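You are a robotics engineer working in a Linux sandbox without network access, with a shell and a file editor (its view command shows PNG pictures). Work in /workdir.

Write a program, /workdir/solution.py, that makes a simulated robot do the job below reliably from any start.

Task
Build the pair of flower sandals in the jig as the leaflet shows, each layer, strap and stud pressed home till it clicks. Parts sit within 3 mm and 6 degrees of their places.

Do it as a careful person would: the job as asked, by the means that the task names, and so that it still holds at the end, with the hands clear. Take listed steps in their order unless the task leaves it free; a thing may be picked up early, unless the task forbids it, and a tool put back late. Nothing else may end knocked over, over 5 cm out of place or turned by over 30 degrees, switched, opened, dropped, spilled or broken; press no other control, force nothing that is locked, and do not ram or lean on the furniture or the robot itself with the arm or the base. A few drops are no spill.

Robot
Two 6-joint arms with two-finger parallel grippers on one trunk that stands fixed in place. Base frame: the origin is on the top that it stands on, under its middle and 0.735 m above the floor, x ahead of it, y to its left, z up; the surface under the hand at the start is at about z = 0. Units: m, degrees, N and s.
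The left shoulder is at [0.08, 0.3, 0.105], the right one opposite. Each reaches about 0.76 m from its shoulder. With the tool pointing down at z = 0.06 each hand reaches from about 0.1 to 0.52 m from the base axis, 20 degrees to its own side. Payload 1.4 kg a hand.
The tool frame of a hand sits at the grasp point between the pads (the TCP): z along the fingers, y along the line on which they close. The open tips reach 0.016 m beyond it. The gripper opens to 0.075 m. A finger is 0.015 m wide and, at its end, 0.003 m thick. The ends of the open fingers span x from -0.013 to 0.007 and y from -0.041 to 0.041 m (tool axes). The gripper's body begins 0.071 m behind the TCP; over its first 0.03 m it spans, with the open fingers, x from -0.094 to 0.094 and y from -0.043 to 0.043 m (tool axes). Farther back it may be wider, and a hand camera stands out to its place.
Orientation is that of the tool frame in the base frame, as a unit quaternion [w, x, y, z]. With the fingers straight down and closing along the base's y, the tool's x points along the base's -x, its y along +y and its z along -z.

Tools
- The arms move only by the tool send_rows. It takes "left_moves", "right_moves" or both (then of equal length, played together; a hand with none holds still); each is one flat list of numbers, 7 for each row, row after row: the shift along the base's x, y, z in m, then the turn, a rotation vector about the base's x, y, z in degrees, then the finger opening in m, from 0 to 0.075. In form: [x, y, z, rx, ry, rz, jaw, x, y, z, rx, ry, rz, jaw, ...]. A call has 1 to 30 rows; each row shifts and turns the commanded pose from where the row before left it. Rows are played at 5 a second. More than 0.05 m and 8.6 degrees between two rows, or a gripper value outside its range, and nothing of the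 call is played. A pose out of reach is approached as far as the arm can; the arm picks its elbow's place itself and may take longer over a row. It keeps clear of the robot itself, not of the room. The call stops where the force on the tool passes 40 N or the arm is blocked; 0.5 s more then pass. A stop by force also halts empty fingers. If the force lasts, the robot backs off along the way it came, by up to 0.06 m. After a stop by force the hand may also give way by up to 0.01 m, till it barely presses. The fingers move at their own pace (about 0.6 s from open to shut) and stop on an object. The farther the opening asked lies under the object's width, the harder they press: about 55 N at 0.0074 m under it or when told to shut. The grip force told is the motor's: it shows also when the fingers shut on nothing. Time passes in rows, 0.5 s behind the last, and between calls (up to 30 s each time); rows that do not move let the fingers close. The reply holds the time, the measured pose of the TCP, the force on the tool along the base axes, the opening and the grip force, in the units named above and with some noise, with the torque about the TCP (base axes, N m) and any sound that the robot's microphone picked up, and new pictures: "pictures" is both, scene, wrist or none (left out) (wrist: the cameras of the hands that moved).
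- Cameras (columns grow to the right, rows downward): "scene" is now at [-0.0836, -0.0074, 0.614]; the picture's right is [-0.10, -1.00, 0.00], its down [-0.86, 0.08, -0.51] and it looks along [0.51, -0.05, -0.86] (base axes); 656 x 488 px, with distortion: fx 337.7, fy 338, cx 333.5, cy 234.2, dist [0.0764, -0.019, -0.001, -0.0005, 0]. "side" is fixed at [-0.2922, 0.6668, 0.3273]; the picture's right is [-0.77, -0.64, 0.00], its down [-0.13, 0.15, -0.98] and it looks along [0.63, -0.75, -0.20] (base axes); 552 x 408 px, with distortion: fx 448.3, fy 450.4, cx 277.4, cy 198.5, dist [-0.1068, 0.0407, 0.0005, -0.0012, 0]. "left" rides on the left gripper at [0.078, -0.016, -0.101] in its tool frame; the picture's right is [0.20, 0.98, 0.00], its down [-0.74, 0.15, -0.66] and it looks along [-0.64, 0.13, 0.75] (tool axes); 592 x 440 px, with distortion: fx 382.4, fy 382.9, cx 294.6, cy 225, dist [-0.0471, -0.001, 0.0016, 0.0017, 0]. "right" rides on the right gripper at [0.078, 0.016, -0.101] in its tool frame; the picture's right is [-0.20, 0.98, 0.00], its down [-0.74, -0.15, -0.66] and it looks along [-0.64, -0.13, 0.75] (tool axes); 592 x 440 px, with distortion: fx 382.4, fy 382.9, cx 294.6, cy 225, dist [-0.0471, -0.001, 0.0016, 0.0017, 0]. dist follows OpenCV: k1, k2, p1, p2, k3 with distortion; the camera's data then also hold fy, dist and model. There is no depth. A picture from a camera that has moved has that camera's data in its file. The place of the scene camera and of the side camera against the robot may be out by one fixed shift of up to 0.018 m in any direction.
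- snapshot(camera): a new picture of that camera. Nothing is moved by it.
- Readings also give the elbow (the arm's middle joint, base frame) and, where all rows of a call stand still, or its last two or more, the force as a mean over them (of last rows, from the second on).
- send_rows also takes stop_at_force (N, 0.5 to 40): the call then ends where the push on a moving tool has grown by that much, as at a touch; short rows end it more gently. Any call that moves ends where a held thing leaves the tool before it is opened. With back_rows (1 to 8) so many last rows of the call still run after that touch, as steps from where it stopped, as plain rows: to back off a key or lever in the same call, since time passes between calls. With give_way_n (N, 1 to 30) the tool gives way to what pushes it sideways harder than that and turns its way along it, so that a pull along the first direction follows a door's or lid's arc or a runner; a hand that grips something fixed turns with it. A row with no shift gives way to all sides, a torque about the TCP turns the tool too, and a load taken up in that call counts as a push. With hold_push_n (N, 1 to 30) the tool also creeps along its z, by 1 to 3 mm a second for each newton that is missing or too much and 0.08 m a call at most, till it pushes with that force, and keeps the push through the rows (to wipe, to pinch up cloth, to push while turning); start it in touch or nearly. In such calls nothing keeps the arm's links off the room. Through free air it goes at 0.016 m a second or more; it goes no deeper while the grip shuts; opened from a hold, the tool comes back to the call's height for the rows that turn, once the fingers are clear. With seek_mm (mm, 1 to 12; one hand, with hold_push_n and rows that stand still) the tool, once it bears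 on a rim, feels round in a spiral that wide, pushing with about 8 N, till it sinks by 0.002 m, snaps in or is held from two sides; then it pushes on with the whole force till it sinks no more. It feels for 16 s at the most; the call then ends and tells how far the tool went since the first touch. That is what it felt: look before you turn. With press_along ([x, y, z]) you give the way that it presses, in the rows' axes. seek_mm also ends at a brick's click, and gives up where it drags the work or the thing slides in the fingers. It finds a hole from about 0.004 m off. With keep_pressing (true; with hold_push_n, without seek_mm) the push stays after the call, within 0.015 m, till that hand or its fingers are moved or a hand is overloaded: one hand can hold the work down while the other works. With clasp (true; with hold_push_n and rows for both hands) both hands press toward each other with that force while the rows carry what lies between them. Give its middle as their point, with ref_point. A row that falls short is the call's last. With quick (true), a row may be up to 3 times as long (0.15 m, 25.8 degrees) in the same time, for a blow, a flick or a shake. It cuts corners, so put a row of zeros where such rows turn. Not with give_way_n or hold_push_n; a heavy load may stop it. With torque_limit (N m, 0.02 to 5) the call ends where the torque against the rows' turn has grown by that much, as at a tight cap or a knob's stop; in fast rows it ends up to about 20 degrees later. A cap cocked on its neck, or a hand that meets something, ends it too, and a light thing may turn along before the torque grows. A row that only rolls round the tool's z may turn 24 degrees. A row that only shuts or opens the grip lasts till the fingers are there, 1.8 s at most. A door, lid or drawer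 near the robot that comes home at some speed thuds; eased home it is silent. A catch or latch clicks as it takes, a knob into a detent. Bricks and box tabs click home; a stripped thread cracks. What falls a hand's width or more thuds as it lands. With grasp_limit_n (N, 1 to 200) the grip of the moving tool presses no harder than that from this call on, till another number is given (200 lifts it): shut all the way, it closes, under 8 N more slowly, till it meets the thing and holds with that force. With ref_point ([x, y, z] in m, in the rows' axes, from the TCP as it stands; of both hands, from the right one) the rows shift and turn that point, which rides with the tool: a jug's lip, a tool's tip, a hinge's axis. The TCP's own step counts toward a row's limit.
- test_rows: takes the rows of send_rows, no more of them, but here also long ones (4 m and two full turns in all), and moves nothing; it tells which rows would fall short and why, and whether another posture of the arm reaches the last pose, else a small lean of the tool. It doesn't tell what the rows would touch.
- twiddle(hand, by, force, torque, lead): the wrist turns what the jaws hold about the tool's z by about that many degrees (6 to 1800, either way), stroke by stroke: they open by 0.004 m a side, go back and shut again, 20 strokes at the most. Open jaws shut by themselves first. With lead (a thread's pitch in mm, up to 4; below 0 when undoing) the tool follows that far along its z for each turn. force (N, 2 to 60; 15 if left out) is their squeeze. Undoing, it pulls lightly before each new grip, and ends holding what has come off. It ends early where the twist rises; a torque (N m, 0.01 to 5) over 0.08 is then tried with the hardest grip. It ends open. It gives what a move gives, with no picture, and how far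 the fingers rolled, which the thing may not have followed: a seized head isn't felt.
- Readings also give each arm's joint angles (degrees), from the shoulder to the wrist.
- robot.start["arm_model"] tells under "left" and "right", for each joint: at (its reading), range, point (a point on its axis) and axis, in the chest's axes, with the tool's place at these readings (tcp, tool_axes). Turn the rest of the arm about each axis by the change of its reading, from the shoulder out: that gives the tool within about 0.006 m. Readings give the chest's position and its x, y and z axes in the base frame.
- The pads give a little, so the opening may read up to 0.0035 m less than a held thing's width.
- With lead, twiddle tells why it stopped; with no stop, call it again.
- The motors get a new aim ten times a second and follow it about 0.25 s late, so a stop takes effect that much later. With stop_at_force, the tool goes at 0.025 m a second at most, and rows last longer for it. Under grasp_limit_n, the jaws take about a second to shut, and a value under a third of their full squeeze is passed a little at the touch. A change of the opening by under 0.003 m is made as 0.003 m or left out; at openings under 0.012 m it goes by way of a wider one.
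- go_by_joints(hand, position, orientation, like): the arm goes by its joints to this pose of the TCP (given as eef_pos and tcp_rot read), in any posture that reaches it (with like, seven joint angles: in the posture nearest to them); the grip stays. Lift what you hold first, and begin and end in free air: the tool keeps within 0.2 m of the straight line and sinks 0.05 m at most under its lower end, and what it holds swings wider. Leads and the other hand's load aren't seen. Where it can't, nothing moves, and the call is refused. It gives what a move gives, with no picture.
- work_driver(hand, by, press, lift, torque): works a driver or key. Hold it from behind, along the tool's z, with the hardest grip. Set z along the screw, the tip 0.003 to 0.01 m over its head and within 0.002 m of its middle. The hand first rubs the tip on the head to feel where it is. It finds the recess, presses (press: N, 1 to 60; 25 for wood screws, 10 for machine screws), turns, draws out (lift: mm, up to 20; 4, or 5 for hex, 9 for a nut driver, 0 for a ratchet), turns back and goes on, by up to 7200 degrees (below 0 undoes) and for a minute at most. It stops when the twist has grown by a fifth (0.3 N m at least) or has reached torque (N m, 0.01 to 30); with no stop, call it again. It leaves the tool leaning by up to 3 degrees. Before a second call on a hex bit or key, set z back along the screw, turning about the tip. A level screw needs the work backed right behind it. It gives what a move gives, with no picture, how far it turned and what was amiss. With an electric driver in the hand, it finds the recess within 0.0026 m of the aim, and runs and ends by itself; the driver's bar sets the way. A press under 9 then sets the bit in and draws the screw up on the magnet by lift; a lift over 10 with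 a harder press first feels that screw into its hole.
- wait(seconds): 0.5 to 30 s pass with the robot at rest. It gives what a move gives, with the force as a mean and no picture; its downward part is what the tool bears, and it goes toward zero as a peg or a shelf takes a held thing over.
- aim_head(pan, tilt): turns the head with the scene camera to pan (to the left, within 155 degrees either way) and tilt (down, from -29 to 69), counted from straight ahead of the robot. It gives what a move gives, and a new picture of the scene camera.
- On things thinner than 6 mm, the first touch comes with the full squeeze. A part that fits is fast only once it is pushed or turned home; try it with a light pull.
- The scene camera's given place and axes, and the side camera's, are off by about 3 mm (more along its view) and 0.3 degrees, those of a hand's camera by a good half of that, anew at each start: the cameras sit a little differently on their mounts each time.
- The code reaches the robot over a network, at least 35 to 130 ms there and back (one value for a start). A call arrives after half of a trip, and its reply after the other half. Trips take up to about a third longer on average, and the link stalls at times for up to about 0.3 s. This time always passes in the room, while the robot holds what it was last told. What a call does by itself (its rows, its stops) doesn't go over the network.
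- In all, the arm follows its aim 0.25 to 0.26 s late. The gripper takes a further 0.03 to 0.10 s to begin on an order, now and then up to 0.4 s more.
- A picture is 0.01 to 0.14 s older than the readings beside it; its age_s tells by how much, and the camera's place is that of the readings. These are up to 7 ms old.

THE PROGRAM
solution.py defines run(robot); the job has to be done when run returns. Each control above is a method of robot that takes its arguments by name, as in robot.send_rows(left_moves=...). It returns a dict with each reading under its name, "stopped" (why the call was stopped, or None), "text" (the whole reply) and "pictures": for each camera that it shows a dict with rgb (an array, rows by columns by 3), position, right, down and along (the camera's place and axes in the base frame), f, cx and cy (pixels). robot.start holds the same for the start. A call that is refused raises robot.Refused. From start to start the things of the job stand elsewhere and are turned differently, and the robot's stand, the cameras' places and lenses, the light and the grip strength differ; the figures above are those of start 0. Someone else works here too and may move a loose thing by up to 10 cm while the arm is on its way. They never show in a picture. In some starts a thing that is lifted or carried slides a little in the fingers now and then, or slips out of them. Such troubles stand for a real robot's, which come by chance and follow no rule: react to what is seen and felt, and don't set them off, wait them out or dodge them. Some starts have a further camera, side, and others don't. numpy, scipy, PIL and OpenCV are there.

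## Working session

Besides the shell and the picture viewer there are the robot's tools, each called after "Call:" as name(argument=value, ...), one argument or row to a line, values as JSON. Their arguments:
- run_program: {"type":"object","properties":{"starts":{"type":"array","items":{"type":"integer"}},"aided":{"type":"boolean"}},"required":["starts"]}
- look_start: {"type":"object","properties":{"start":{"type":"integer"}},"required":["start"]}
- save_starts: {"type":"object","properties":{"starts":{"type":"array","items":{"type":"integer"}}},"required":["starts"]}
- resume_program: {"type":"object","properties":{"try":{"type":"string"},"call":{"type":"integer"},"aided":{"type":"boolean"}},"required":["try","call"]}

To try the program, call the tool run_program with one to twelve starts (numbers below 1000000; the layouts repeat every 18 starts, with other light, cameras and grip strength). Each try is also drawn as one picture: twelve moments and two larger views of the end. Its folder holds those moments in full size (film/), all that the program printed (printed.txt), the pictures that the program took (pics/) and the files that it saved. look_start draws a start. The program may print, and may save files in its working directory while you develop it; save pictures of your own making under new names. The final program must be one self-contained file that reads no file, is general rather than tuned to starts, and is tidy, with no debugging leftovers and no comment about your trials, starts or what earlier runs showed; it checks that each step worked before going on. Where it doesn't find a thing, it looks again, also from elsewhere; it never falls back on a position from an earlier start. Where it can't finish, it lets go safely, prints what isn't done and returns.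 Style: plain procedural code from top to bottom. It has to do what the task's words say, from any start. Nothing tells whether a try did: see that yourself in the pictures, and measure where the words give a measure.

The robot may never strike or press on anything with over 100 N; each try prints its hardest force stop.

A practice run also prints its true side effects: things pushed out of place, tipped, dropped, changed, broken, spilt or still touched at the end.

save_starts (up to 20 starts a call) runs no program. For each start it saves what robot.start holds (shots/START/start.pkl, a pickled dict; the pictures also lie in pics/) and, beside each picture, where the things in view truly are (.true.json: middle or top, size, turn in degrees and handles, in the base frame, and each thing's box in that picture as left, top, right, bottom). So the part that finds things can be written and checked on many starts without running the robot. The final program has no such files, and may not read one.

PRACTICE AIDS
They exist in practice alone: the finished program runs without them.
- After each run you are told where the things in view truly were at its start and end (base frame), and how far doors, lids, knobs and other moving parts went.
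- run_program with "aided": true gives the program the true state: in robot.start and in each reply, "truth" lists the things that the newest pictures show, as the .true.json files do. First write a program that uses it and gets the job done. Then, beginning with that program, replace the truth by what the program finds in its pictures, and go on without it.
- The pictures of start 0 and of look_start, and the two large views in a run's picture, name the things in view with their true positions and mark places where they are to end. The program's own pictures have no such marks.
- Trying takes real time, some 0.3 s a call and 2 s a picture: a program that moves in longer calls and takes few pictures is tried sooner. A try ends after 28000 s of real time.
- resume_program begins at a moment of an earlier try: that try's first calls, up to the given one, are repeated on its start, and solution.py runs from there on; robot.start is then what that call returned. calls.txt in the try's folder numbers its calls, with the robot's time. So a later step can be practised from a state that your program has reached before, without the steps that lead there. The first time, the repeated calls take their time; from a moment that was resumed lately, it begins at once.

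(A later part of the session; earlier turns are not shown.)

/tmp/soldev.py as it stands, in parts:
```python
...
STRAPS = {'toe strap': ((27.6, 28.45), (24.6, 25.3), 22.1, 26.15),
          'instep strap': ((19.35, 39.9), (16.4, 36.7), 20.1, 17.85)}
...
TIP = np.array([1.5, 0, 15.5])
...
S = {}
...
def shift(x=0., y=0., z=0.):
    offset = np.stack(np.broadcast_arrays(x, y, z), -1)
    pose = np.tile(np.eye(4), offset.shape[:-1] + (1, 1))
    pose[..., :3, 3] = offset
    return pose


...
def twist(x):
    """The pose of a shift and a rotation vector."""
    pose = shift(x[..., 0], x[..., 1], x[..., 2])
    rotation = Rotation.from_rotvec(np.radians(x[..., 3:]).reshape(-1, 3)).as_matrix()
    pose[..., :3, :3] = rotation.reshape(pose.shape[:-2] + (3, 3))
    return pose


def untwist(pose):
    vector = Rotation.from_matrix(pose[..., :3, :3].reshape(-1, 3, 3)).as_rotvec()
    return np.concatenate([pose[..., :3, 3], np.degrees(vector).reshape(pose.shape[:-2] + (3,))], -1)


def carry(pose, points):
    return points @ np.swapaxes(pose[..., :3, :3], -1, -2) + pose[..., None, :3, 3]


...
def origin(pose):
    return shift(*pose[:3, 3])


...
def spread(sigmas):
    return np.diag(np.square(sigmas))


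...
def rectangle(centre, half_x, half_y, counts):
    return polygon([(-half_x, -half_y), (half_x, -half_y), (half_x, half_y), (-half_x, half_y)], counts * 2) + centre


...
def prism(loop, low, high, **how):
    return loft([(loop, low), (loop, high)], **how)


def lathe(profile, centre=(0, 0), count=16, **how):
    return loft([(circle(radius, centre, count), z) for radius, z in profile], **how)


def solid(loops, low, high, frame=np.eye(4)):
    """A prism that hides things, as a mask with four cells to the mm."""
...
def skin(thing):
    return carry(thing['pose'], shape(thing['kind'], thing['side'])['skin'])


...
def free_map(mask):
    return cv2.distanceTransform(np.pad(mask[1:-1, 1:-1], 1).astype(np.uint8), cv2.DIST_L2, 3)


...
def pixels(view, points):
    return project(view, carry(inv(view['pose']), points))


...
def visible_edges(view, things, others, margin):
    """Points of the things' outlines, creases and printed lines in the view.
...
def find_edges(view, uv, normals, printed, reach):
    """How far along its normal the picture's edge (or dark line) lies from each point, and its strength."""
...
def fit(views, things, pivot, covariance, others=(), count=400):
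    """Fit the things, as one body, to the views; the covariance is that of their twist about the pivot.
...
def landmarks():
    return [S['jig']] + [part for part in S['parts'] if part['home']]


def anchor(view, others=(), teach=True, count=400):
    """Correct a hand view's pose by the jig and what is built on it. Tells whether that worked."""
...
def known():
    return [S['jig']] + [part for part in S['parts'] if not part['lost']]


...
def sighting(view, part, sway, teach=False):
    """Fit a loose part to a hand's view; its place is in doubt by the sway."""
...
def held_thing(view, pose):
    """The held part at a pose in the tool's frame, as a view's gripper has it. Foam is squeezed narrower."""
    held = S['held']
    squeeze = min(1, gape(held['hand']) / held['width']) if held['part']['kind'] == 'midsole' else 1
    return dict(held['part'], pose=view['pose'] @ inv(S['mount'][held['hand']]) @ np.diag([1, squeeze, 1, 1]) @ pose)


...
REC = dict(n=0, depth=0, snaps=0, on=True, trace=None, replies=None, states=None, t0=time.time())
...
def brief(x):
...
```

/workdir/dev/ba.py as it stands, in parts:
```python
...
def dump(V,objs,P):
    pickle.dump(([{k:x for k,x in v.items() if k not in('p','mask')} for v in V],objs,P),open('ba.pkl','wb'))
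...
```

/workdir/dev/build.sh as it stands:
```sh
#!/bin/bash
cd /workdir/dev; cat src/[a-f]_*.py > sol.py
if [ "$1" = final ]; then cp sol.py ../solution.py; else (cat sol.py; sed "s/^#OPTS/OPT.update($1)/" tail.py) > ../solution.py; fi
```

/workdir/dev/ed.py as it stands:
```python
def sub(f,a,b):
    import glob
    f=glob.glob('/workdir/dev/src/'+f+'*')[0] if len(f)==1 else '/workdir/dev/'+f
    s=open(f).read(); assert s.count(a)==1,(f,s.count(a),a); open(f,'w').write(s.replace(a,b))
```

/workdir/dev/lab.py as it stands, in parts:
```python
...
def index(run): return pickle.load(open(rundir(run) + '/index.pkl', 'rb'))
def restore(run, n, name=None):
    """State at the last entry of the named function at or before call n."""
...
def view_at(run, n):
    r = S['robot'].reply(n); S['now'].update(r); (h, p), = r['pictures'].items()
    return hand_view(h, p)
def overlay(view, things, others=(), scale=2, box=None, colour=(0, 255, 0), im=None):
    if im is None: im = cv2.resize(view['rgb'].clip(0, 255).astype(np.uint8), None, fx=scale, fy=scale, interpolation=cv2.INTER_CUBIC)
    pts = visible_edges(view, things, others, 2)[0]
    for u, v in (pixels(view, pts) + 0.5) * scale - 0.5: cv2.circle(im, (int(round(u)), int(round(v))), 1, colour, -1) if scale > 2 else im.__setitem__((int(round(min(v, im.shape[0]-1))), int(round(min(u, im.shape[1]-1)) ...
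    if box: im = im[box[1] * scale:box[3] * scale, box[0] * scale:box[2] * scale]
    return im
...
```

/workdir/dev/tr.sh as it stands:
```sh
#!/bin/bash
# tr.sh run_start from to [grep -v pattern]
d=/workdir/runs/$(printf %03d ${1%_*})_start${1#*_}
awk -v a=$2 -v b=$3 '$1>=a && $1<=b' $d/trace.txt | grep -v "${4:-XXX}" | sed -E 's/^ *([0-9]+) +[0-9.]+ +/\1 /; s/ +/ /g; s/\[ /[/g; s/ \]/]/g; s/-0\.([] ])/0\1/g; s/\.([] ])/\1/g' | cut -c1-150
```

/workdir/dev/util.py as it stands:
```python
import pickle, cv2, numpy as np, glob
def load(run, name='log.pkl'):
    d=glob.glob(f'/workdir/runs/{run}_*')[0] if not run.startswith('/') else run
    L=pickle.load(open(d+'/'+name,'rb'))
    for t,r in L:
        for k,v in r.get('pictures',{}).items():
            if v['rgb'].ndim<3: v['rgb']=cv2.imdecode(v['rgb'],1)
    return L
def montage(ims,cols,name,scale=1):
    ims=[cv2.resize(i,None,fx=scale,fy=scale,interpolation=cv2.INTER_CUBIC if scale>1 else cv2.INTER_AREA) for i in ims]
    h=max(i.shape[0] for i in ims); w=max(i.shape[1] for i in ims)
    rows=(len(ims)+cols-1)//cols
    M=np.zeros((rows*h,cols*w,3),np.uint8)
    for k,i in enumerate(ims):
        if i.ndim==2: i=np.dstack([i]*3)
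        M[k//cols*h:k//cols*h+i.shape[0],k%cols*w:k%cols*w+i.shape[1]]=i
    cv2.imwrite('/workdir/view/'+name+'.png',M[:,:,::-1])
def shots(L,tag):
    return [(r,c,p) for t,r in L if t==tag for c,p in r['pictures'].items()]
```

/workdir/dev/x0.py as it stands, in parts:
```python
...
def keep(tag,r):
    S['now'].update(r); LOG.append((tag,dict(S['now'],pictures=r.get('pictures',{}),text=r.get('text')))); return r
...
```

View /workdir/view/a.png

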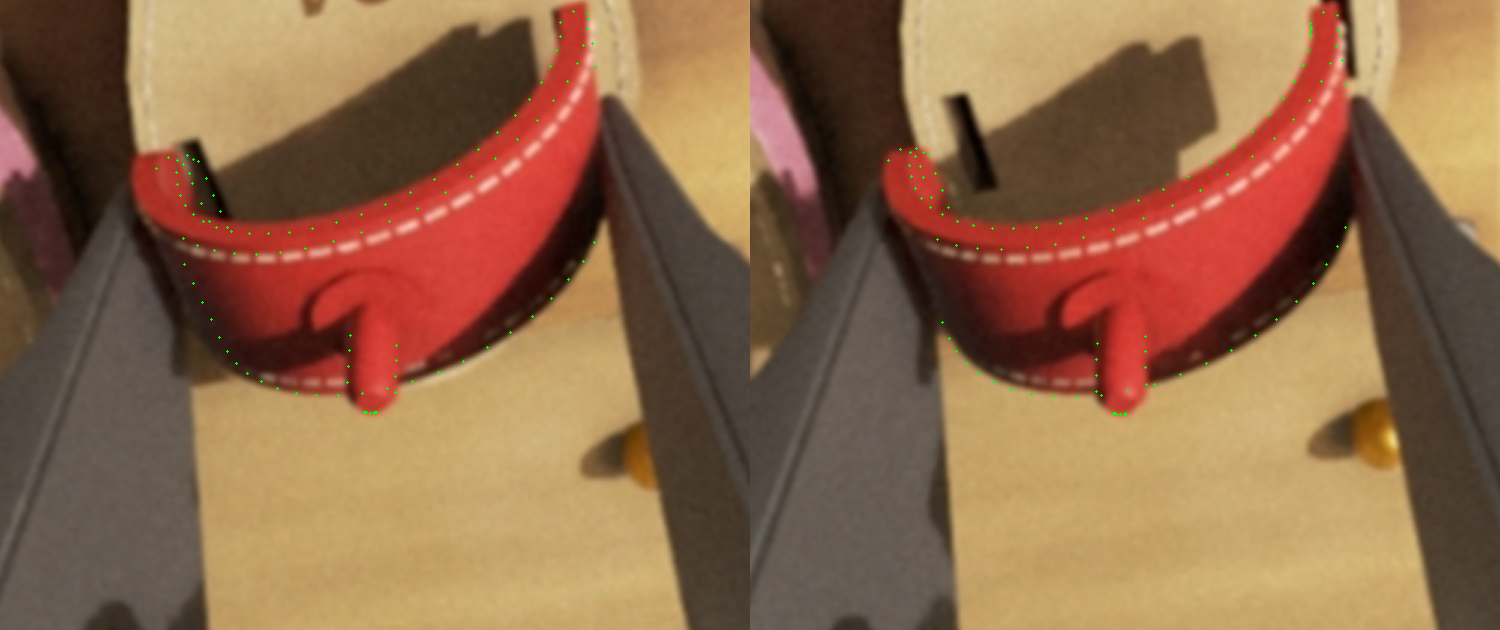

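```bash
cd /workdir/dev; ./tr.sh 15_0 553 929 "travel\|plan \|fingers\| go \|fit jig\|fit tread\|deliver\|seat \|insert" | cut -c1-120 | awk 'NR<=135'
```

```text
555 fit toe strap 1 q=0.79 n=75 [-1.1 -0.3 -1.7 -0.4 1.2 0.7]
558 pick left toe strap right grip [1.5 0 18 0 0 0] seating True
562 fit toe strap 1 q=0.74 n=111 [0.5 0.8 0.3 0 0 1.1]
562 located [-14.2 -222.7 6.3 0.1 0 100.4] truth [290 -262 24] yaw 101.0 tilt 0 z [0.0, 0.048] | mine [290.8 -270.2 6]
564 fit toe strap 1 q=0.71 n=114 [0.1 -0.9 0.4 0.1 0.1 -0.2]
564 located [-14.2 -223.6 6.4 0.1 0 100.2] truth [290 -262 24] yaw 101.0 tilt 0 z [0.0, 0.048] | mine [290.8 -271.1 6]
571 fit toe strap 1 q=0.71 n=102 [-0.5 -0.1 0.1 0.3 0 0.5]
571 fit toe strap 1 q=0.48 n=108 [-1.8 -0.1 2 -0.3 1.1 0.9]
574 fit toe strap 1 q=0.60 n=102 [-0.2 -0.1 0.1 0 1 0.2]
574 fit toe strap 1 q=0.55 n=106 [-0.7 0.1 1.1 -0.5 1.3 -0.1]
574 aim [0.7 3.1 -18.6 0.3 -1.3 -0.1] slip [0.1 -0.1 -0.1 0 1 -0.2]
576 fit toe strap 1 q=0.54 n=108 [-0.7 0 1.1 -0.5 1.5 -0.5]
576 fit toe strap 1 q=0.52 n=107 [-1.1 0.2 1.7 -1.1 1.7 -1]
576 aim [-0.7 -0.5 -8 -0.5 -0.4 -0.4] slip [0.6 0.1 -1.1 0.5 1.5 0.5]
581 push 5 [27.3 47.5 63.5] F [4.3 2.4 6.1] w 53.3
582 push 10 [27.5 46.9 58.7] F [3.3 1.2 11.3] w 53.3
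583 !! None snap 
583 push 16 [27.4 47.3 57.3] F [4 2.6 16.6] w 53.3
587 fit toe strap 1 q=0.72 n=102 [-0.5 0.6 -1.9 -2 0.2 -0.4]
587 inspect True clicked True truth [332 7 60] yaw 0.0 tilt 0 z [0.036, 0.084] | mine [332.2 -1.2 42]
587 fit_part right toe strap
587 pick right toe strap right grip [15.5 0 0.5 0 90 0] seating False
590 fit toe strap 1 q=0.71 n=151 [0.7 1.4 0.1 0.3 -0.1 0.2]
590 located [182.4 -368.8 11 9.3 -90.5 22.5] truth [468 -413 11] yaw 120.0 tilt 91 z [-0.007, 0.03] | mine [487.4 -416.3
592 fit toe strap 1 q=0.70 n=151 [-1 -1.6 0.1 0.2 -0.1 -0.2]
592 located [181.4 -370.5 11 9.1 -90.5 22.3] truth [468 -413 11] yaw 120.0 tilt 91 z [-0.007, 0.03] | mine [486.4 -418 1
598 fit toe strap 1 q=0.86 n=117 [-0.6 0 -0.9 -0.4 -1.9 -0.6]
598 put_down [27.7 -280.7 11.7 -42.1 -81 -29.4] [27.7 -280.7 10.9 -42.1 -81 -29.4]
601 fit toe strap 1 q=0.75 n=118 [-0.9 -0.1 -0.3 0.1 -2.9 -0.7]
601 fit toe strap 1 q=0.78 n=117 [-0.9 -0.1 -0.7 0 -3.5 -0.7]
604 pick right toe strap right grip [14.3 0 11.7 0 41 0] seating False
607 fit toe strap 1 q=0.55 n=109 [3.4 -2.9 0.1 0 -0.1 -2.5]
607 located [31.1 -283.5 11 -43.9 -80.3 -31.3] truth [321 -306 11] yaw 51.0 tilt 91 z [-0.007, 0.03] | mine [336.1 -331 
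609 fit toe strap 1 q=0.50 n=105 [-0.4 -0.7 0.5 -0.2 0.2 -0.4]
609 located [30.6 -284.3 11.4 -44.4 -80 -31.5] truth [321 -306 11] yaw 51.0 tilt 91 z [-0.007, 0.03] | mine [335.6 -331.
614 fit toe strap 1 q=0.66 n=77 [-0.3 0.5 -0.9 0.4 2 -0.2]
614 fit toe strap 1 q=0.57 n=77 [-0.6 -0.3 -1.2 1.3 1.3 0.3]
614 put_down [45.9 -266.8 7.6 3.3 -3.1 94.2] [45.9 -266.8 6 0 0 94.3]
617 fit toe strap 1 q=0.53 n=76 [-0.4 0.2 -1.1 1.4 1.3 0]
617 fit toe strap 1 q=0.58 n=76 [0.3 0.4 -2.1 -0.7 1.2 -1.3]
620 pick right toe strap right grip [1.5 0 18 0 0 0] seating True
623 fit toe strap 1 q=0.26 n=115 [4.4 9.2 0 0 -0.1 6.7]
623 TROUBLE locate the right toe strap is not where it was
623 back_off
625 fit_part right toe strap
625 search right toe strap
625 survey array(32, 3)
628 identify 0.2s
628 right toe strap [45.1 -242.8 10.9 -56.5 79.6 67.9]
628 left instep strap [231.1 257.6 9.8 16.4 -88.5 -3.4]
628 right instep strap [139.8 -284.9 9.8 -21.7 -87.3 -2.1]
628 left flower [272.9 275.4 0 0 0 -4.9]
628 right flower [100.5 252.4 0 0 0 27.3]
628 left stud [143.8 75.3 0 0 0 1.9]
628 right stud [131.9 -49.3 0 0 0 -0.8]
628 pick right toe strap right grip [-14.7 0 11.3 0 -54 0] seating False
632 fit toe strap 1 q=0.88 n=164 [0.5 -1.6 -0.2 -0.2 -0.1 -0.4]
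632 located [45.6 -244.4 10.7 -56.3 79.8 67.4] truth [355 -265 11] yaw 178.0 tilt 91 z [-0.007, 0.03] | mine [350.6 -291
634 fit toe strap 1 q=0.79 n=145 [0 -0.7 0.4 -0.3 -0.2 -0.3]
634 located [45.5 -245.1 11.3 -56.2 80 67] truth [355 -265 11] yaw 178.0 tilt 91 z [-0.007, 0.03] | mine [350.5 -292.6 1
640 fit toe strap 1 q=0.85 n=121 [0.1 0.3 -0.7 1.2 1.2 1.1]
640 put_down [70.6 -234.7 7.6 1.3 3.8 -38.4] [70.6 -234.7 6 0 0 -38.5]
643 fit toe strap 1 q=0.89 n=121 [0 0.2 -0.7 1.3 0.9 1.3]
646 pick right toe strap right grip [1.5 0 18 0 0 0] seating True
649 fit toe strap 1 q=0.66 n=112 [-0.3 -0.4 -0.3 0.1 0.1 1.1]
649 located [70.2 -235.1 5.7 0 0.1 -37.4] truth [374 -272 24] yaw -38.0 tilt 0 z [0.0, 0.048] | mine [375.2 -282.6 6]
651 fit toe strap 1 q=0.65 n=115 [-0.3 0.9 -0.4 0 0 -0.1]
651 located [70 -234.2 5.6 0 0 -37.5] truth [374 -272 24] yaw -38.0 tilt 0 z [0.0, 0.048] | mine [375 -281.7 6]
657 fit toe strap 1 q=0.63 n=105 [-0.2 -0.1 0.7 0.1 0.7 0]
657 fit toe strap 1 q=0.69 n=106 [0 -0.2 1.3 -0.1 2.1 0.3]
660 fit toe strap 1 q=0.67 n=104 [0.4 0.2 -1 0 -1.5 -0.8]
660 fit toe strap 1 q=0.65 n=105 [0 -0.2 0.1 0.1 -0.3 -0.4]
660 aim [2.3 0.5 -19.6 0.1 1 -1.1] slip [-0.4 0 -0.2 0.1 0.6 0.5]
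664 fit toe strap 1 q=0.59 n=107 [0 -0.3 0.3 0.1 0 -0.1]
664 fit toe strap 1 q=0.66 n=106 [0.7 0.1 -0.4 -0.3 0.2 -0.9]
664 aim [0.6 0.7 -8.6 -0.2 -1.6 0] slip [-0.8 0 -0.9 0.4 2.3 0.6]
667 fit toe strap 1 q=0.70 n=105 [0.1 0.1 0 -0.2 0 -0.5]
667 fit toe strap 1 q=0.69 n=105 [0.1 0.2 0 -0.3 0.1 -0.7]
667 aim [-0.6 1 -8.8 0.1 0.4 -0.2] slip [-0.9 0.1 -0.9 0.6 2.3 1.1]
671 fit toe strap 1 q=0.78 n=107 [0.3 0.1 -0.4 0.2 -0.2 -0.4]
671 aim [1.4 -0.6 -8.6 -0.1 -0.1 0.4] slip [-1.1 0.1 -0.5 0.2 2.1 0.9]
677 push 5 [30 -47.5 60.1] F [3.3 1.8 8.9] w 53.0
678 push 10 [29.9 -47.6 59.7] F [2.5 1.3 10.6] w 53.0
679 !! None snap 
679 push 16 [29.5 -47.1 57.9] F [-0.7 -0.3 13.1] w 53.0
682 fit toe strap 1 q=0.58 n=105 [0.5 -1.1 -0.9 0.1 0.6 -2.2]
682 inspect True clicked True truth [333 -87 60] yaw -3.0 tilt 0 z [0.036, 0.084] | mine [333.3 -94.9 42]
682 fit_part left instep strap
682 pick left instep strap left grip [14.3 0 11.7 0 41 0] seating False
687 fit instep strap 1 q=0.51 n=103 [3.8 1.5 0.9 -0.1 -0.1 0.2]
687 located [235 259 10.7 16.4 -88.6 -3.2] truth [518 215 11] yaw -86.0 tilt 91 z [-0.007, 0.028] | mine [540 211.5 9.8]
689 fit instep strap 1 q=0.48 n=101 [-1.6 1.8 2.2 0 -0.1 1.3]
689 located [233.4 260.8 12 17.5 -88.4 -2.2] truth [518 215 11] yaw -86.0 tilt 91 z [-0.007, 0.028] | mine [538.4 213.3 
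695 fit instep strap 1 q=0.52 n=64 [-0.3 -0.2 -0.6 -0.2 0.7 0.8]
695 fit instep strap 1 q=0.76 n=62 [2 0.6 -3.5 -3.6 2.4 -2.5]
695 put_down [67.2 210.4 7.6 2.9 -3.3 82.1] [67.2 210.4 6 0 0 82.2]
698 fit instep strap 1 q=0.72 n=61 [-1 0 -0.5 -0.9 -1.6 -0.2]
698 fit instep strap 1 q=0.77 n=64 [-2.8 0.2 4.6 3.2 -0.1 2.2]
703 pick left instep strap left grip [1.5 0 18 0 0 0] seating True
706 fit instep strap 1 q=0.78 n=114 [0.3 -0.5 -0.4 -0.1 -0.4 2.9]
706 located [67.5 209.9 5.6 -0.4 -0.2 85.1] truth [373 170 23] yaw 86.0 tilt 0 z [0.0, 0.046] | mine [372.5 162.4 6]
708 fit instep strap 1 q=0.75 n=115 [-0.1 -0.1 -0.1 -0.1 -0.5 0.4]
708 located [67.4 209.8 5.9 -0.4 -0.3 85.5] truth [373 170 23] yaw 86.0 tilt 0 z [0.0, 0.046] | mine [372.4 162.3 6]
713 fit instep strap 1 q=0.91 n=77 [0.1 0.2 0 0.9 0 0.2]
716 fit instep strap 1 q=0.84 n=77 [0.2 0.2 -0.2 1 -0.2 0.4]
716 aim [1.3 -0.9 -18.2 -0.1 0.2 0.4] slip [-0.2 0.1 0.2 -1 -0.2 -0.4]
719 fit instep strap 1 q=0.78 n=80 [0.6 0.1 -0.3 0.8 0.3 0.6]
719 aim [1.3 0.7 -8.9 -0.7 -0.6 0.7] slip [-0.6 0.1 0.3 -0.8 0.3 -0.6]
723 fit instep strap 1 q=0.75 n=81 [0.7 0.1 -0.4 1 0.3 0.6]
723 aim [-0.5 0 -10.3 0.2 0.1 -0.1] slip [-0.7 0 0.4 -1 0.3 -0.6]
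728 push 5 [-14.4 49 60.6] F [-1.6 0.4 4.6] w 37.3
729 push 10 [-14.9 48.9 59.8] F [2.8 -0.6 11.1] w 37.3
730 !! None snap 
730 push 16 [-15 49.1 57.9] F [3.7 0.5 18.8] w 37.3
734 fit instep strap 1 q=0.83 n=93 [1 0.3 -2.1 -1.5 -0.1 0.2]
734 inspect True clicked True truth [289 10 59] yaw 1.0 tilt 0 z [0.036, 0.082] | mine [289.6 2.3 42]
734 fit_part right instep strap
734 pick right instep strap right grip [14.3 0 11.7 0 41 0] seating False
739 fit instep strap 1 q=0.52 n=103 [0.5 -0.5 0.6 0 0 0.6]
739 located [140.3 -285.4 10.4 -21.3 -87.5 -1.6] truth [426 -317 11] yaw 80.0 tilt 91 z [-0.007, 0.028] | mine [445.3 -3
741 fit instep strap 1 q=0.57 n=100 [0.6 -0.5 0.4 0 -0.1 -1.3]
741 located [140.9 -285.9 10.2 -22.2 -87.3 -2.6] truth [426 -317 11] yaw 80.0 tilt 91 z [-0.007, 0.028] | mine [445.9 -3
747 fit instep strap 1 q=0.59 n=66 [-0.5 0.1 -0.2 0.2 -0.1 0.2]
747 fit instep strap 1 q=0.62 n=64 [0.7 -0.2 -0.7 0.8 1.2 0.1]
747 put_down [120.4 -303.5 7.6 3.4 -3 96.1] [120.4 -303.5 6 0 0 96.1]
750 fit instep strap 1 q=0.52 n=66 [0.7 0.3 0.6 0.5 2.5 0.9]
750 fit instep strap 1 q=0.68 n=68 [0 0.5 2.3 -0.8 3.1 -1.4]
754 pick right instep strap right grip [1.5 0 18 0 0 0] seating True
757 fit instep strap 1 q=0.82 n=114 [5.6 4.9 -0.8 0 0.2 0.9]
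757 located [126 -298.6 5.2 0.2 0.2 97] truth [430 -336 23] yaw 97.0 tilt 0 z [0.0, 0.046] | mine [431 -346.1 6]
759 fit instep strap 1 q=0.77 n=115 [0 1.5 -0.5 0 0.2 -0.1]
759 located [126.1 -297.1 5.5 0.2 0.1 96.9] truth [430 -336 23] yaw 97.0 tilt 0 z [0.0, 0.046] | mine [431.1 -344.6 6]
764 fit instep strap 1 q=0.88 n=77 [-0.6 0 0.1 -0.6 -0.1 0.1]
767 fit instep strap 1 q=0.57 n=80 [0 0.3 0.3 0.5 0.9 -1.7]
767 fit instep strap 1 q=0.62 n=81 [-1 -0.2 1.7 0.7 1.4 -0.9]
```

```bash
cd /workdir/dev; cat > q3.py <<'E'
from lab import *
run='15_0'
ims=[]
def crop(v,thing,s=4,w=95,h=80):
    u=pixels(v,skin(thing)).mean(0).astype(int)
    x0,y0=max(0,u[0]-w),max(0,u[1]-h)
    return overlay(v,[thing],scale=s,box=(x0,y0,x0+2*w,y0+2*h))
for n in (689,609,651,741):
    a=restore(run,n-1,'locate'); v=view_at(run,n); part=a[1]
    f=sighting(v,part,3); ims.append(crop(v,dict(part,pose=f['motion']@part['pose'])))
montage(ims,2,'a',1)
E
python q3.py
```

```text
 688 1165.4 fit instep strap 1 q=0.56 n=101 [-0.4  1.9  2.2  0.  -0.1 -0.7]
 608 1043.7 fit toe strap 1 q=0.51 n=105 [-0.4 -0.6  0.5 -0.1  0.2 -0.4]
 650 1115.1 fit toe strap 1 q=0.68 n=115 [-0.3  0.9 -0.3 -0.   0.1 -0.4]
 740 1237.7 fit instep strap 1 q=0.52 n=100 [-1.4  0.6  0.7 -0.1  0.1 -1.3]
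```

View /workdir/view/a.png

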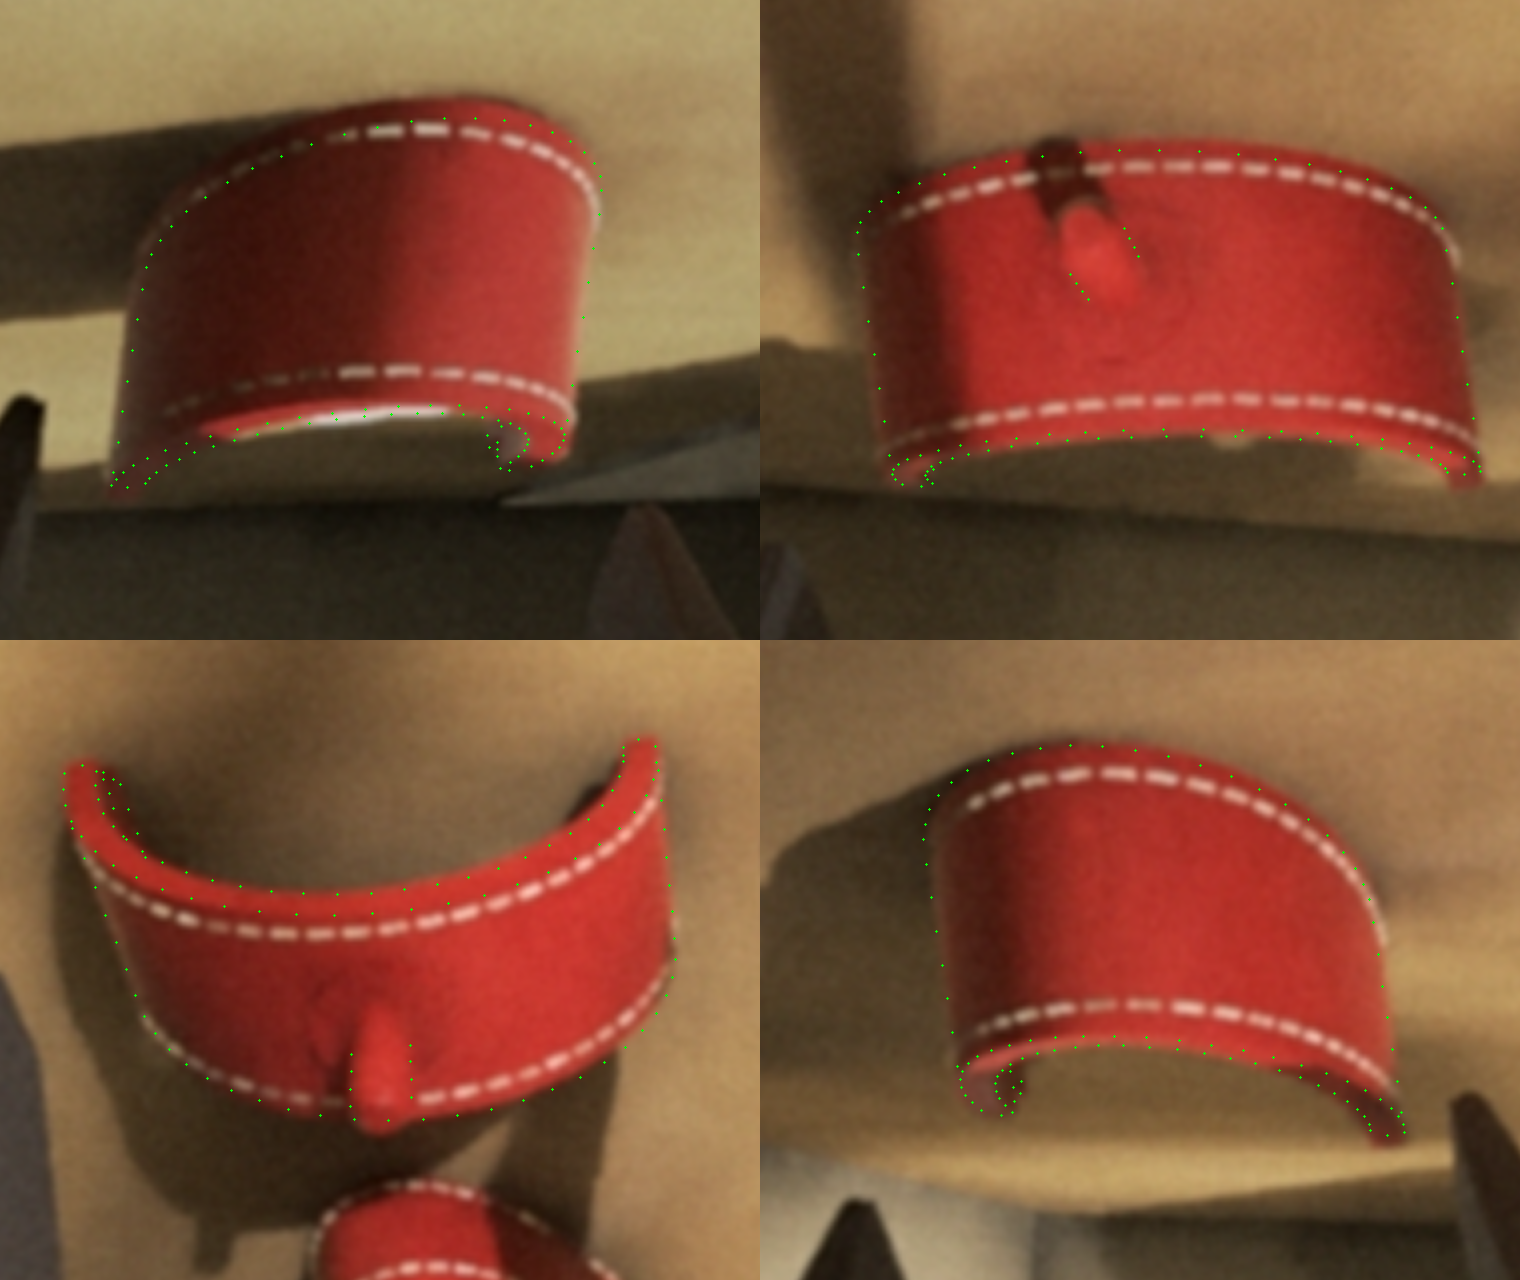

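```bash
cd /workdir/dev; python - <<'E'
from ed import sub
sub('b',"""    return dict(rgb=cv2.GaussianBlur(rgb.clip(0, 255), (0, 0), 0.6), f=f, centre=np.array([cx, cy]), pose=pose,
                free=free_map(inside), fields={})
""","""    return dict(rgb=cv2.GaussianBlur(unstitched(rgb.clip(0, 255)), (0, 0), 0.6), f=f, centre=np.array([cx, cy]),
                pose=pose, free=free_map(inside), fields={})


def unstitched(rgb):
    \"\"\"The picture without the straps' light stitches, which would be taken for their edges.\"\"\"
    disc = cv2.getStructuringElement(cv2.MORPH_ELLIPSE, (9, 9))
    red = cv2.morphologyEx((rgb[..., 0] + 6 > 2.2 * (rgb[..., 1] + 6)).astype(np.uint8), cv2.MORPH_CLOSE, disc)
    return np.where(red[..., None], cv2.morphologyEx(rgb, cv2.MORPH_OPEN, disc), rgb)
""")
E
./build.sh; cat > q4.py <<'E'
from lab import *
REC['fits']=False
run='15_0'
D=[]
for n,name,_ in index(run):
    if name in('locate','aim_at_seat','inspect','deliver'):
        a=restore(run,n,name)
        if name in('locate','inspect'):
            part=a[1]
            if part['kind'] not in STRAPS: continue
            v=view_at(run,n+1)
            if name=='inspect': anchor(v,[part],False); f=fit([v],[part],origin(part['pose']),spread((1.5,1.5,1.5,1.5,1.5,3)),landmarks())
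            else: f=sighting(v,part,3)
            th=dict(part,pose=f['motion']@part['pose']); oth=[t for t in known() if t is not part]
        else:
            if S['held']['part']['kind'] not in STRAPS: continue
            v=view_at(run,n+(name!='deliver')); S['held']['expected']=inv(S['held']['grip']); th=held_thing(v,S['held']['expected'])
            f=fit([v],[th],v['pose']@inv(S['mount'][v['hand']])@shift(*TIP),spread((2,1,1.5,1.5,3,2)),count=1000); th['pose']=f['motion']@th['pose']; oth=[]
        if f['quality']>0.35: D.append((n,name,v,th,oth))
        print(n,name[:3],th['kind'][:3],brief(f),end=' | ' if len(D)%2 else '\n')
pickle.dump(D,open('straps.pkl','wb'))
E
python q4.py; cat > q3.py <<'E'
from lab import *
D=pickle.load(open('straps.pkl','rb'))
def crop(v,thing,s=4,w=95,h=80):
    u=pixels(v,skin(thing)).mean(0).astype(int)
    x0,y0=max(0,u[0]-w),max(0,u[1]-h)
    return overlay(v,[thing],scale=s,box=(x0,y0,x0+2*w,y0+2*h))
montage([crop(v,th) for n,_,v,th,_ in D if n in map(int,sys.argv[1:])],2,'a',1)
E
python q3.py 688 608 503 722
```

```text
451 loc toe q=0.68 n=165 [-4.6 -5.5  0.9  0.2 -0.   0.1] | 453 loc toe q=0.57 n=136 [0.  0.3 1.2 0.3 0.2 0.2]
460 del toe q=0.42 n=95 [-0.4  0.9 -1.1  1.2 -1.6  2.6] | 470 loc toe q=0.64 n=109 [-0.2  1.9  0.   0.   0.1 -0.4]
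472 loc toe q=0.49 n=107 [-2.5  0.4 -0.4  0.   0.1 -0.5] | 478 del toe q=0.78 n=74 [-2.3 -0.5 -2.  -1.   0.2  1. ]
486 loc toe q=0.82 n=112 [ 0.2 -0.4  0.1 -0.2  0.1  1.3] | 488 loc toe q=0.69 n=116 [-0.2 -0.3 -0.3 -0.2  0.1 -0.1]
494 del toe q=0.76 n=104 [-0.9  0.   0.8 -0.1 -0.   0.3] | 496 aim toe q=0.58 n=104 [-1.9  0.4  1.6 -0.5 -1.  -0.7]
499 aim toe q=0.61 n=105 [-0.1  0.6  0.4  0.9  0.2 -0.5] | 503 aim toe q=0.52 n=102 [-1.9  0.3  1.9 -0.7 -0.6 -0.9]
514 ins toe q=0.29 n=120 [ 2.5 -3.6  2.   0.7  3.  -2.2]
522 loc toe q=0.65 n=150 [-0.6 -0.1  1.4  0.  -0.  -2.2] | 524 loc toe q=0.61 n=152 [ 1.4  1.7  0.7 -0.1  0.  -0.4]
532 del toe q=0.59 n=112 [-0.5  0.1 -0.2 -0.2 -0.3  0.4] | 542 loc toe q=0.68 n=111 [-2.   3.  -0.6  0.2  0.2  2.8]
544 loc toe q=0.58 n=107 [ 1.  -0.1 -0.7  0.1  0.3 -0.3] | 552 del toe q=0.69 n=74 [-1.2 -0.3 -1.9 -1.   0.   0.5]
561 loc toe q=0.76 n=111 [ 0.5  0.5  0.3 -0.1 -0.   0.7] | 563 loc toe q=0.70 n=114 [ 0.1 -0.9  0.1  0.   0.  -0.4]
571 del toe q=0.68 n=104 [-1.   0.1  1.  -0.2  0.6  0.2] | 573 aim toe q=0.57 n=104 [-0.9  0.   1.2 -0.1  0.7  0.2]
575 aim toe q=0.50 n=106 [-1.   0.3  1.4 -0.8  0.9 -0.5] | 586 ins toe q=0.69 n=101 [-0.4  0.7 -1.5 -2.1 -0.8 -0.7]
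589 loc toe q=0.72 n=153 [ 1.   1.4 -0.8  0.2 -0.   0.3] | 591 loc toe q=0.75 n=151 [-0.9 -1.5 -0.1  0.4 -0.2  0.1]
598 del toe q=0.87 n=117 [-0.7  0.  -0.9 -0.4 -2.2 -0.7] | 606 loc toe q=0.50 n=109 [ 2.9 -1.9  0.6 -0.  -0.1 -2.3]
608 loc toe q=0.49 n=105 [-0.6 -0.4  0.5 -0.1  0.2 -0.3] | 614 del toe q=0.65 n=75 [ 0.3  0.5 -2.   0.1  1.6 -0.9]
622 loc toe q=0.18 n=114 [ 3.2  9.2  0.1 -0.  -0.1  1.4]
631 loc toe q=0.83 n=166 [ 0.7 -1.6  0.5 -0.2 -0.  -0.8] | 633 loc toe q=0.73 n=145 [-0.1 -0.7  0.6 -0.3 -0.1 -0.3]
640 del toe q=0.84 n=121 [ 0.2  0.3 -0.9  1.1  1.3  1.2] | 648 loc toe q=0.66 n=111 [-0.8  0.   0.3 -0.1  0.2  1. ]
650 loc toe q=0.60 n=115 [-0.8  1.4 -0.  -0.   0.1  0.3] | 657 del toe q=0.73 n=104 [ 0.2 -0.1  0.8  0.   1.4  0.1]
659 aim toe q=0.59 n=105 [-1.3 -0.8  2.   1.1 -0.5 -0.5] | 663 aim toe q=0.56 n=104 [-0.1 -0.4  1.1  0.7  0.3 -1.1]
666 aim toe q=0.56 n=104 [ 0.8  0.1 -0.   0.1  0.8 -1.2] | 670 aim toe q=0.68 n=101 [ 0.4  0.3 -0.6 -0.3 -0.8 -1.6]
681 ins toe q=0.56 n=108 [-0.3 -0.2 -0.   0.4  0.3  0.8] | 686 loc ins q=0.49 n=105 [ 2.6  1.2  1.3  0.1 -0.2  1.2]
688 loc ins q=0.43 n=101 [-1.4  1.9  2.   0.3 -0.2  1.4] | 695 del ins q=0.72 n=60 [ 1.5 -0.1 -2.4 -1.   2.5 -0.3]
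705 loc ins q=0.76 n=114 [ 0.3 -0.5 -0.5 -0.1 -0.4  2.7] | 707 loc ins q=0.83 n=115 [-0.1 -0.1 -0.2  0.  -0.5  0.3]
713 del ins q=0.90 n=78 [0.1 0.2 0.1 1.1 0.  0. ] | 715 aim ins q=0.79 n=77 [ 0.3  0.3 -0.1  0.4  0.1  0.5]
718 aim ins q=0.74 n=80 [ 0.5  0.2 -0.   0.5  0.4  0.7] | 722 aim ins q=0.83 n=78 [-0.2  0.3  0.3  1.  -0.2  0. ]
733 ins ins q=0.72 n=99 [ 0.8  0.3 -1.9 -1.4  0.1  0.7] | 738 loc ins q=0.53 n=106 [ 0.4 -1.   0.3  0.1 -0.  -2.3]
740 loc ins q=0.49 n=100 [-0.7  0.1  0.6  0.2  0.  -2.3] | 747 del ins q=0.55 n=66 [ 1.7  0.5 -0.5  1.   2.9  0.6]
756 loc ins q=0.79 n=114 [ 5.6  4.7 -0.5  0.   0.3  0.8] | 758 loc ins q=0.77 n=115 [ 0.   1.3 -0.4 -0.1  0.2 -0.1]
764 del ins q=0.73 n=79 [-0.2  0.2  0.1 -1.1  0.4  0.6] | 766 aim ins q=0.67 n=76 [-0.4  0.   0.1 -0.2 -0.3 -0.2]
769 aim ins q=0.60 n=81 [-0.6 -0.   0.9  0.3  0.7 -0.7] | 780 ins ins q=0.69 n=101 [ 0.2 -0.1 -0.6  1.4 -0.6 -1.3]
```

View /workdir/view/a.png

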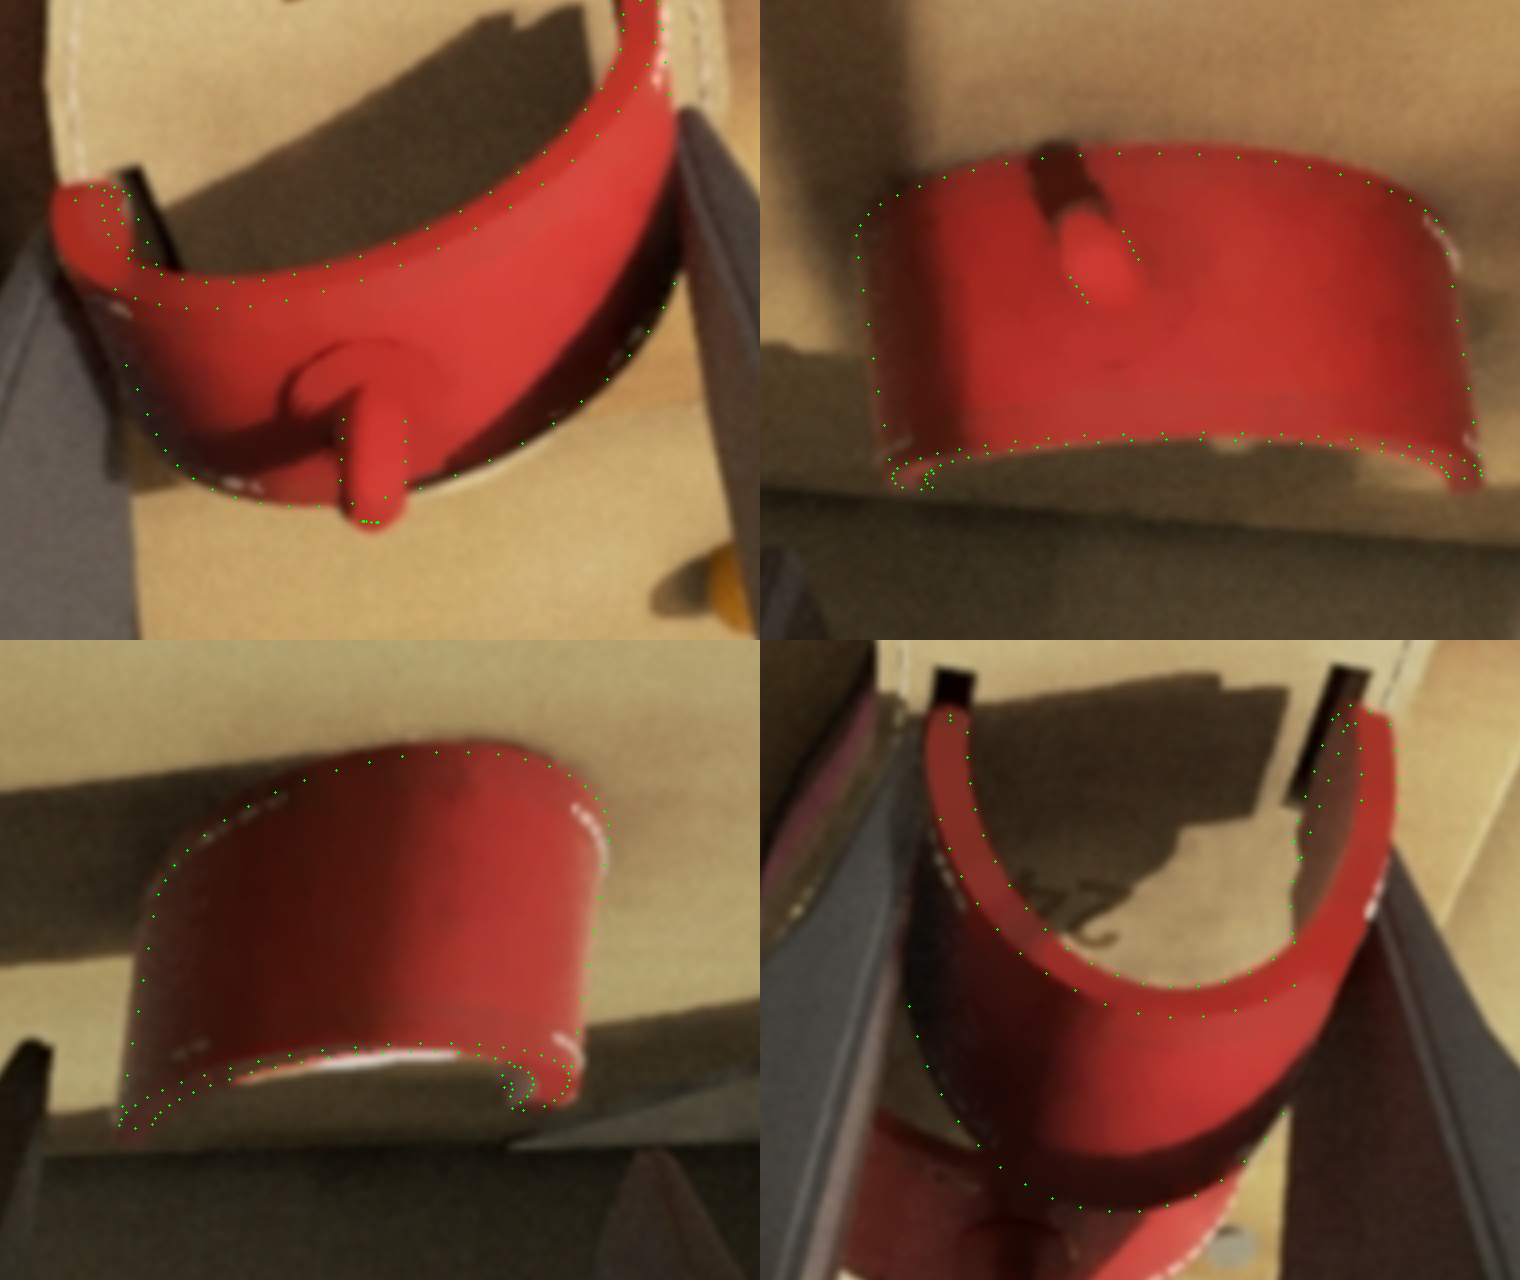

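```bash
cd /workdir/dev; cat > q5.py <<'E'
from lab import *
REC['fits']=False
D=pickle.load(open('straps.pkl','rb'))
NAMES='oa ob ia ib width stag z0 expo tabx taby tabh tablen postr posttop'.split()
def build(kind,side,p):
    oa,ob,ia,ib,width,stag,z0,expo,tabx,taby,tabh,tablen,pr,pt=p
    a=np.linspace(0,np.pi,29); c,s=np.cos(a),np.sin(a)
    arc=np.c_[np.sign(c)*np.abs(c)**(1-expo/20),np.abs(s)**(1-expo/20)]
    arch=np.vstack([arc*(oa,ob-z0),arc[::-1]*(ia,ib-z0)])+(0,z0)
    frame=np.array([[-stag/STRAPS[kind][3]*side,0,1,0],[1,0,0,0],[0,1,0,0],[0,0,0,1]])
    edges=[prism(arch,-width/2,width/2,upright=7,frame=frame)]
    for y in (taby,-taby):
        tab=prism(rectangle((y,-tablen/2),tabh,tablen/2,[1,2]),-tabx,tabx,upright=5,frame=frame)
        edges.append(tab[tab[:,0,2]<-0.1])
    if kind=='toe strap': edges.append(lathe([(pr,31),(pr,pt-1.2),(1.3,pt)],count=12,upright=4)[24:])
    return np.concatenate(edges),solid([arch],-width/2,width/2,frame)
_shape=shape
CUR={}
def shape(kind,side): return CUR.get((kind,side)) or _shape(kind,side)
for kind in STRAPS:
    o,i,w,h=STRAPS[kind]
    p0=np.array([*o,*i,w,4,0,0,7.1,h,1.2,6,2.5,41.4]); p=p0.copy(); p[4]+=1
    sig=np.array([1,1,1,1,2,1,1,1,1,1,.3,.3,.5,1])
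    data=[[v,dict(th),oth,th['pose'].copy(),n,name] for n,name,v,th,oth in D if th['kind']==kind]
    for it,reach in enumerate([4,4,3.5,3,3,2.5,2.5,2,2,2,1.5,1.5,1.5]):
        E={}
        for side in (1,-1):
            e,b=build(kind,side,p); CUR[kind,side]=dict(_shape(kind,side),edges=e,solid=b)
            E[side]=(e,[(build(kind,side,p+0.01*d)[0][:,0]-e[:,0])/0.01 for d in np.eye(len(p))])
        H=np.diag(np.r_[1/sig**2,1/.3**2]); g=np.r_[(p0-p)/sig**2,0]; keep=[]; qs=[]
        for d in data:
            v,th,oth,first=d[:4]; e,de=E[th['side']]
            pts,nrm,outl,pr=visible_edges(v,[th],oth,4)
            allp=carry(th['pose'],e[:,0]); idx=((pts[:,None]-allp)**2).sum(2).argmin(1)
            uv=pixels(v,pts); piv=th['pose']
            pull=np.stack([((pixels(v,pts+0.01*ax)-uv)*nrm).sum(1)/0.01 for ax in piv[:3,:3].T],1)
            A=np.c_[pull,np.radians(np.cross(e[idx,0],pull))]; B=np.c_[np.stack([(pull*x[idx]).sum(1) for x in de],1),outl]
            miss,st=find_edges(v,uv,nrm,pr,reach)
            wt=np.clip(st/0.15,0,1)*(st>0.04)/(1+(miss/(0.3*reach))**2)**2/0.45**2
            P=np.diag(1/np.array([2,2,2,2,2,2.])**2); x0=untwist(inv(first)@piv)
            AA=inv(A.T@(A*wt[:,None])+P); AB=A.T@(B*wt[:,None]); ga=A.T@(wt*miss)-P@x0
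            H+=B.T@(B*wt[:,None])-AB.T@AA@AB; g+=B.T@(wt*miss)-AB.T@AA@ga; keep.append((AA,AB,ga))
            qs.append(np.mean((np.abs(miss)<1)&(st>0.04)))
        dp=np.linalg.solve(H,g); p+=dp[:-1]
        for d,(AA,AB,ga) in zip(data,keep): d[1]['pose']=d[1]['pose']@twist(AA@(ga-AB@dp))
    print(kind,'blur',round(dp[-1],2),' '.join(f'{n}={x:.2f}({s:.2f})' for n,x,s in zip(NAMES,p,np.sqrt(np.diag(inv(H))))))
    print(np.mean(qs),' '.join(f'{d[4]}:{q:.2f}' for d,q in zip(data,qs)))
    def crop(v,thing,s=4,w=95,h=80):
        u=pixels(v,skin(thing)).mean(0).astype(int); x0,y0=max(0,u[0]-w),max(0,u[1]-h)
        return overlay(v,[thing],scale=s,box=(x0,y0,x0+2*w,y0+2*h))
    globals().setdefault('ims',[]).extend(crop(d[0],d[1]) for d in data if d[4] in (688,608,503,722))
montage(ims,2,'a',1)
E
python q5.py
```

```text
toe strap blur -0.04 oa=29.14(0.06) ob=29.37(0.14) ia=24.49(0.06) ib=25.15(0.14) width=23.84(0.07) stag=0.59(0.04) z0=-1.15(0.15) expo=0.10(0.05) tabx=7.88(0.07) taby=26.67(0.06) tabh=1.73(0.03) tablen=6.65(0.15) postr=3.33(0.03) posttop=43.70(0.16)
0.6137069728781663 451:0.71 453:0.61 460:0.44 470:0.48 472:0.45 478:0.50 486:0.73 488:0.63 494:0.70 496:0.60 499:0.64 503:0.52 522:0.68 524:0.62 532:0.61 542:0.51 544:0.54 552:0.55 561:0.62 563:0.57 571:0.67 573:0.61 575:0.48 586:0.66 589:0.66 591:0.72 598:0.88 606:0.49 608:0.40 614:0.51 631:0.85 633:0.83 640:0.89 648:0.58 650:0.62 657:0.67 659:0.60 663:0.54 666:0.59 670:0.62 681:0.58
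instep strap blur -0.0 oa=20.30(0.08) ob=40.65(0.32) ia=16.36(0.07) ib=38.38(0.32) width=21.22(0.13) stag=1.43(0.06) z0=-0.31(0.34) expo=-1.81(0.09) tabx=6.99(0.12) taby=18.90(0.10) tabh=0.88(0.08) tablen=6.05(0.26) postr=2.50(0.50) posttop=41.40(1.00)
0.6855890107926744 686:0.52 688:0.44 695:0.56 705:0.79 707:0.85 713:0.78 715:0.88 718:0.78 722:0.78 733:0.69 738:0.50 740:0.53 747:0.55 756:0.82 758:0.82 764:0.77 766:0.61 769:0.63 780:0.71
```

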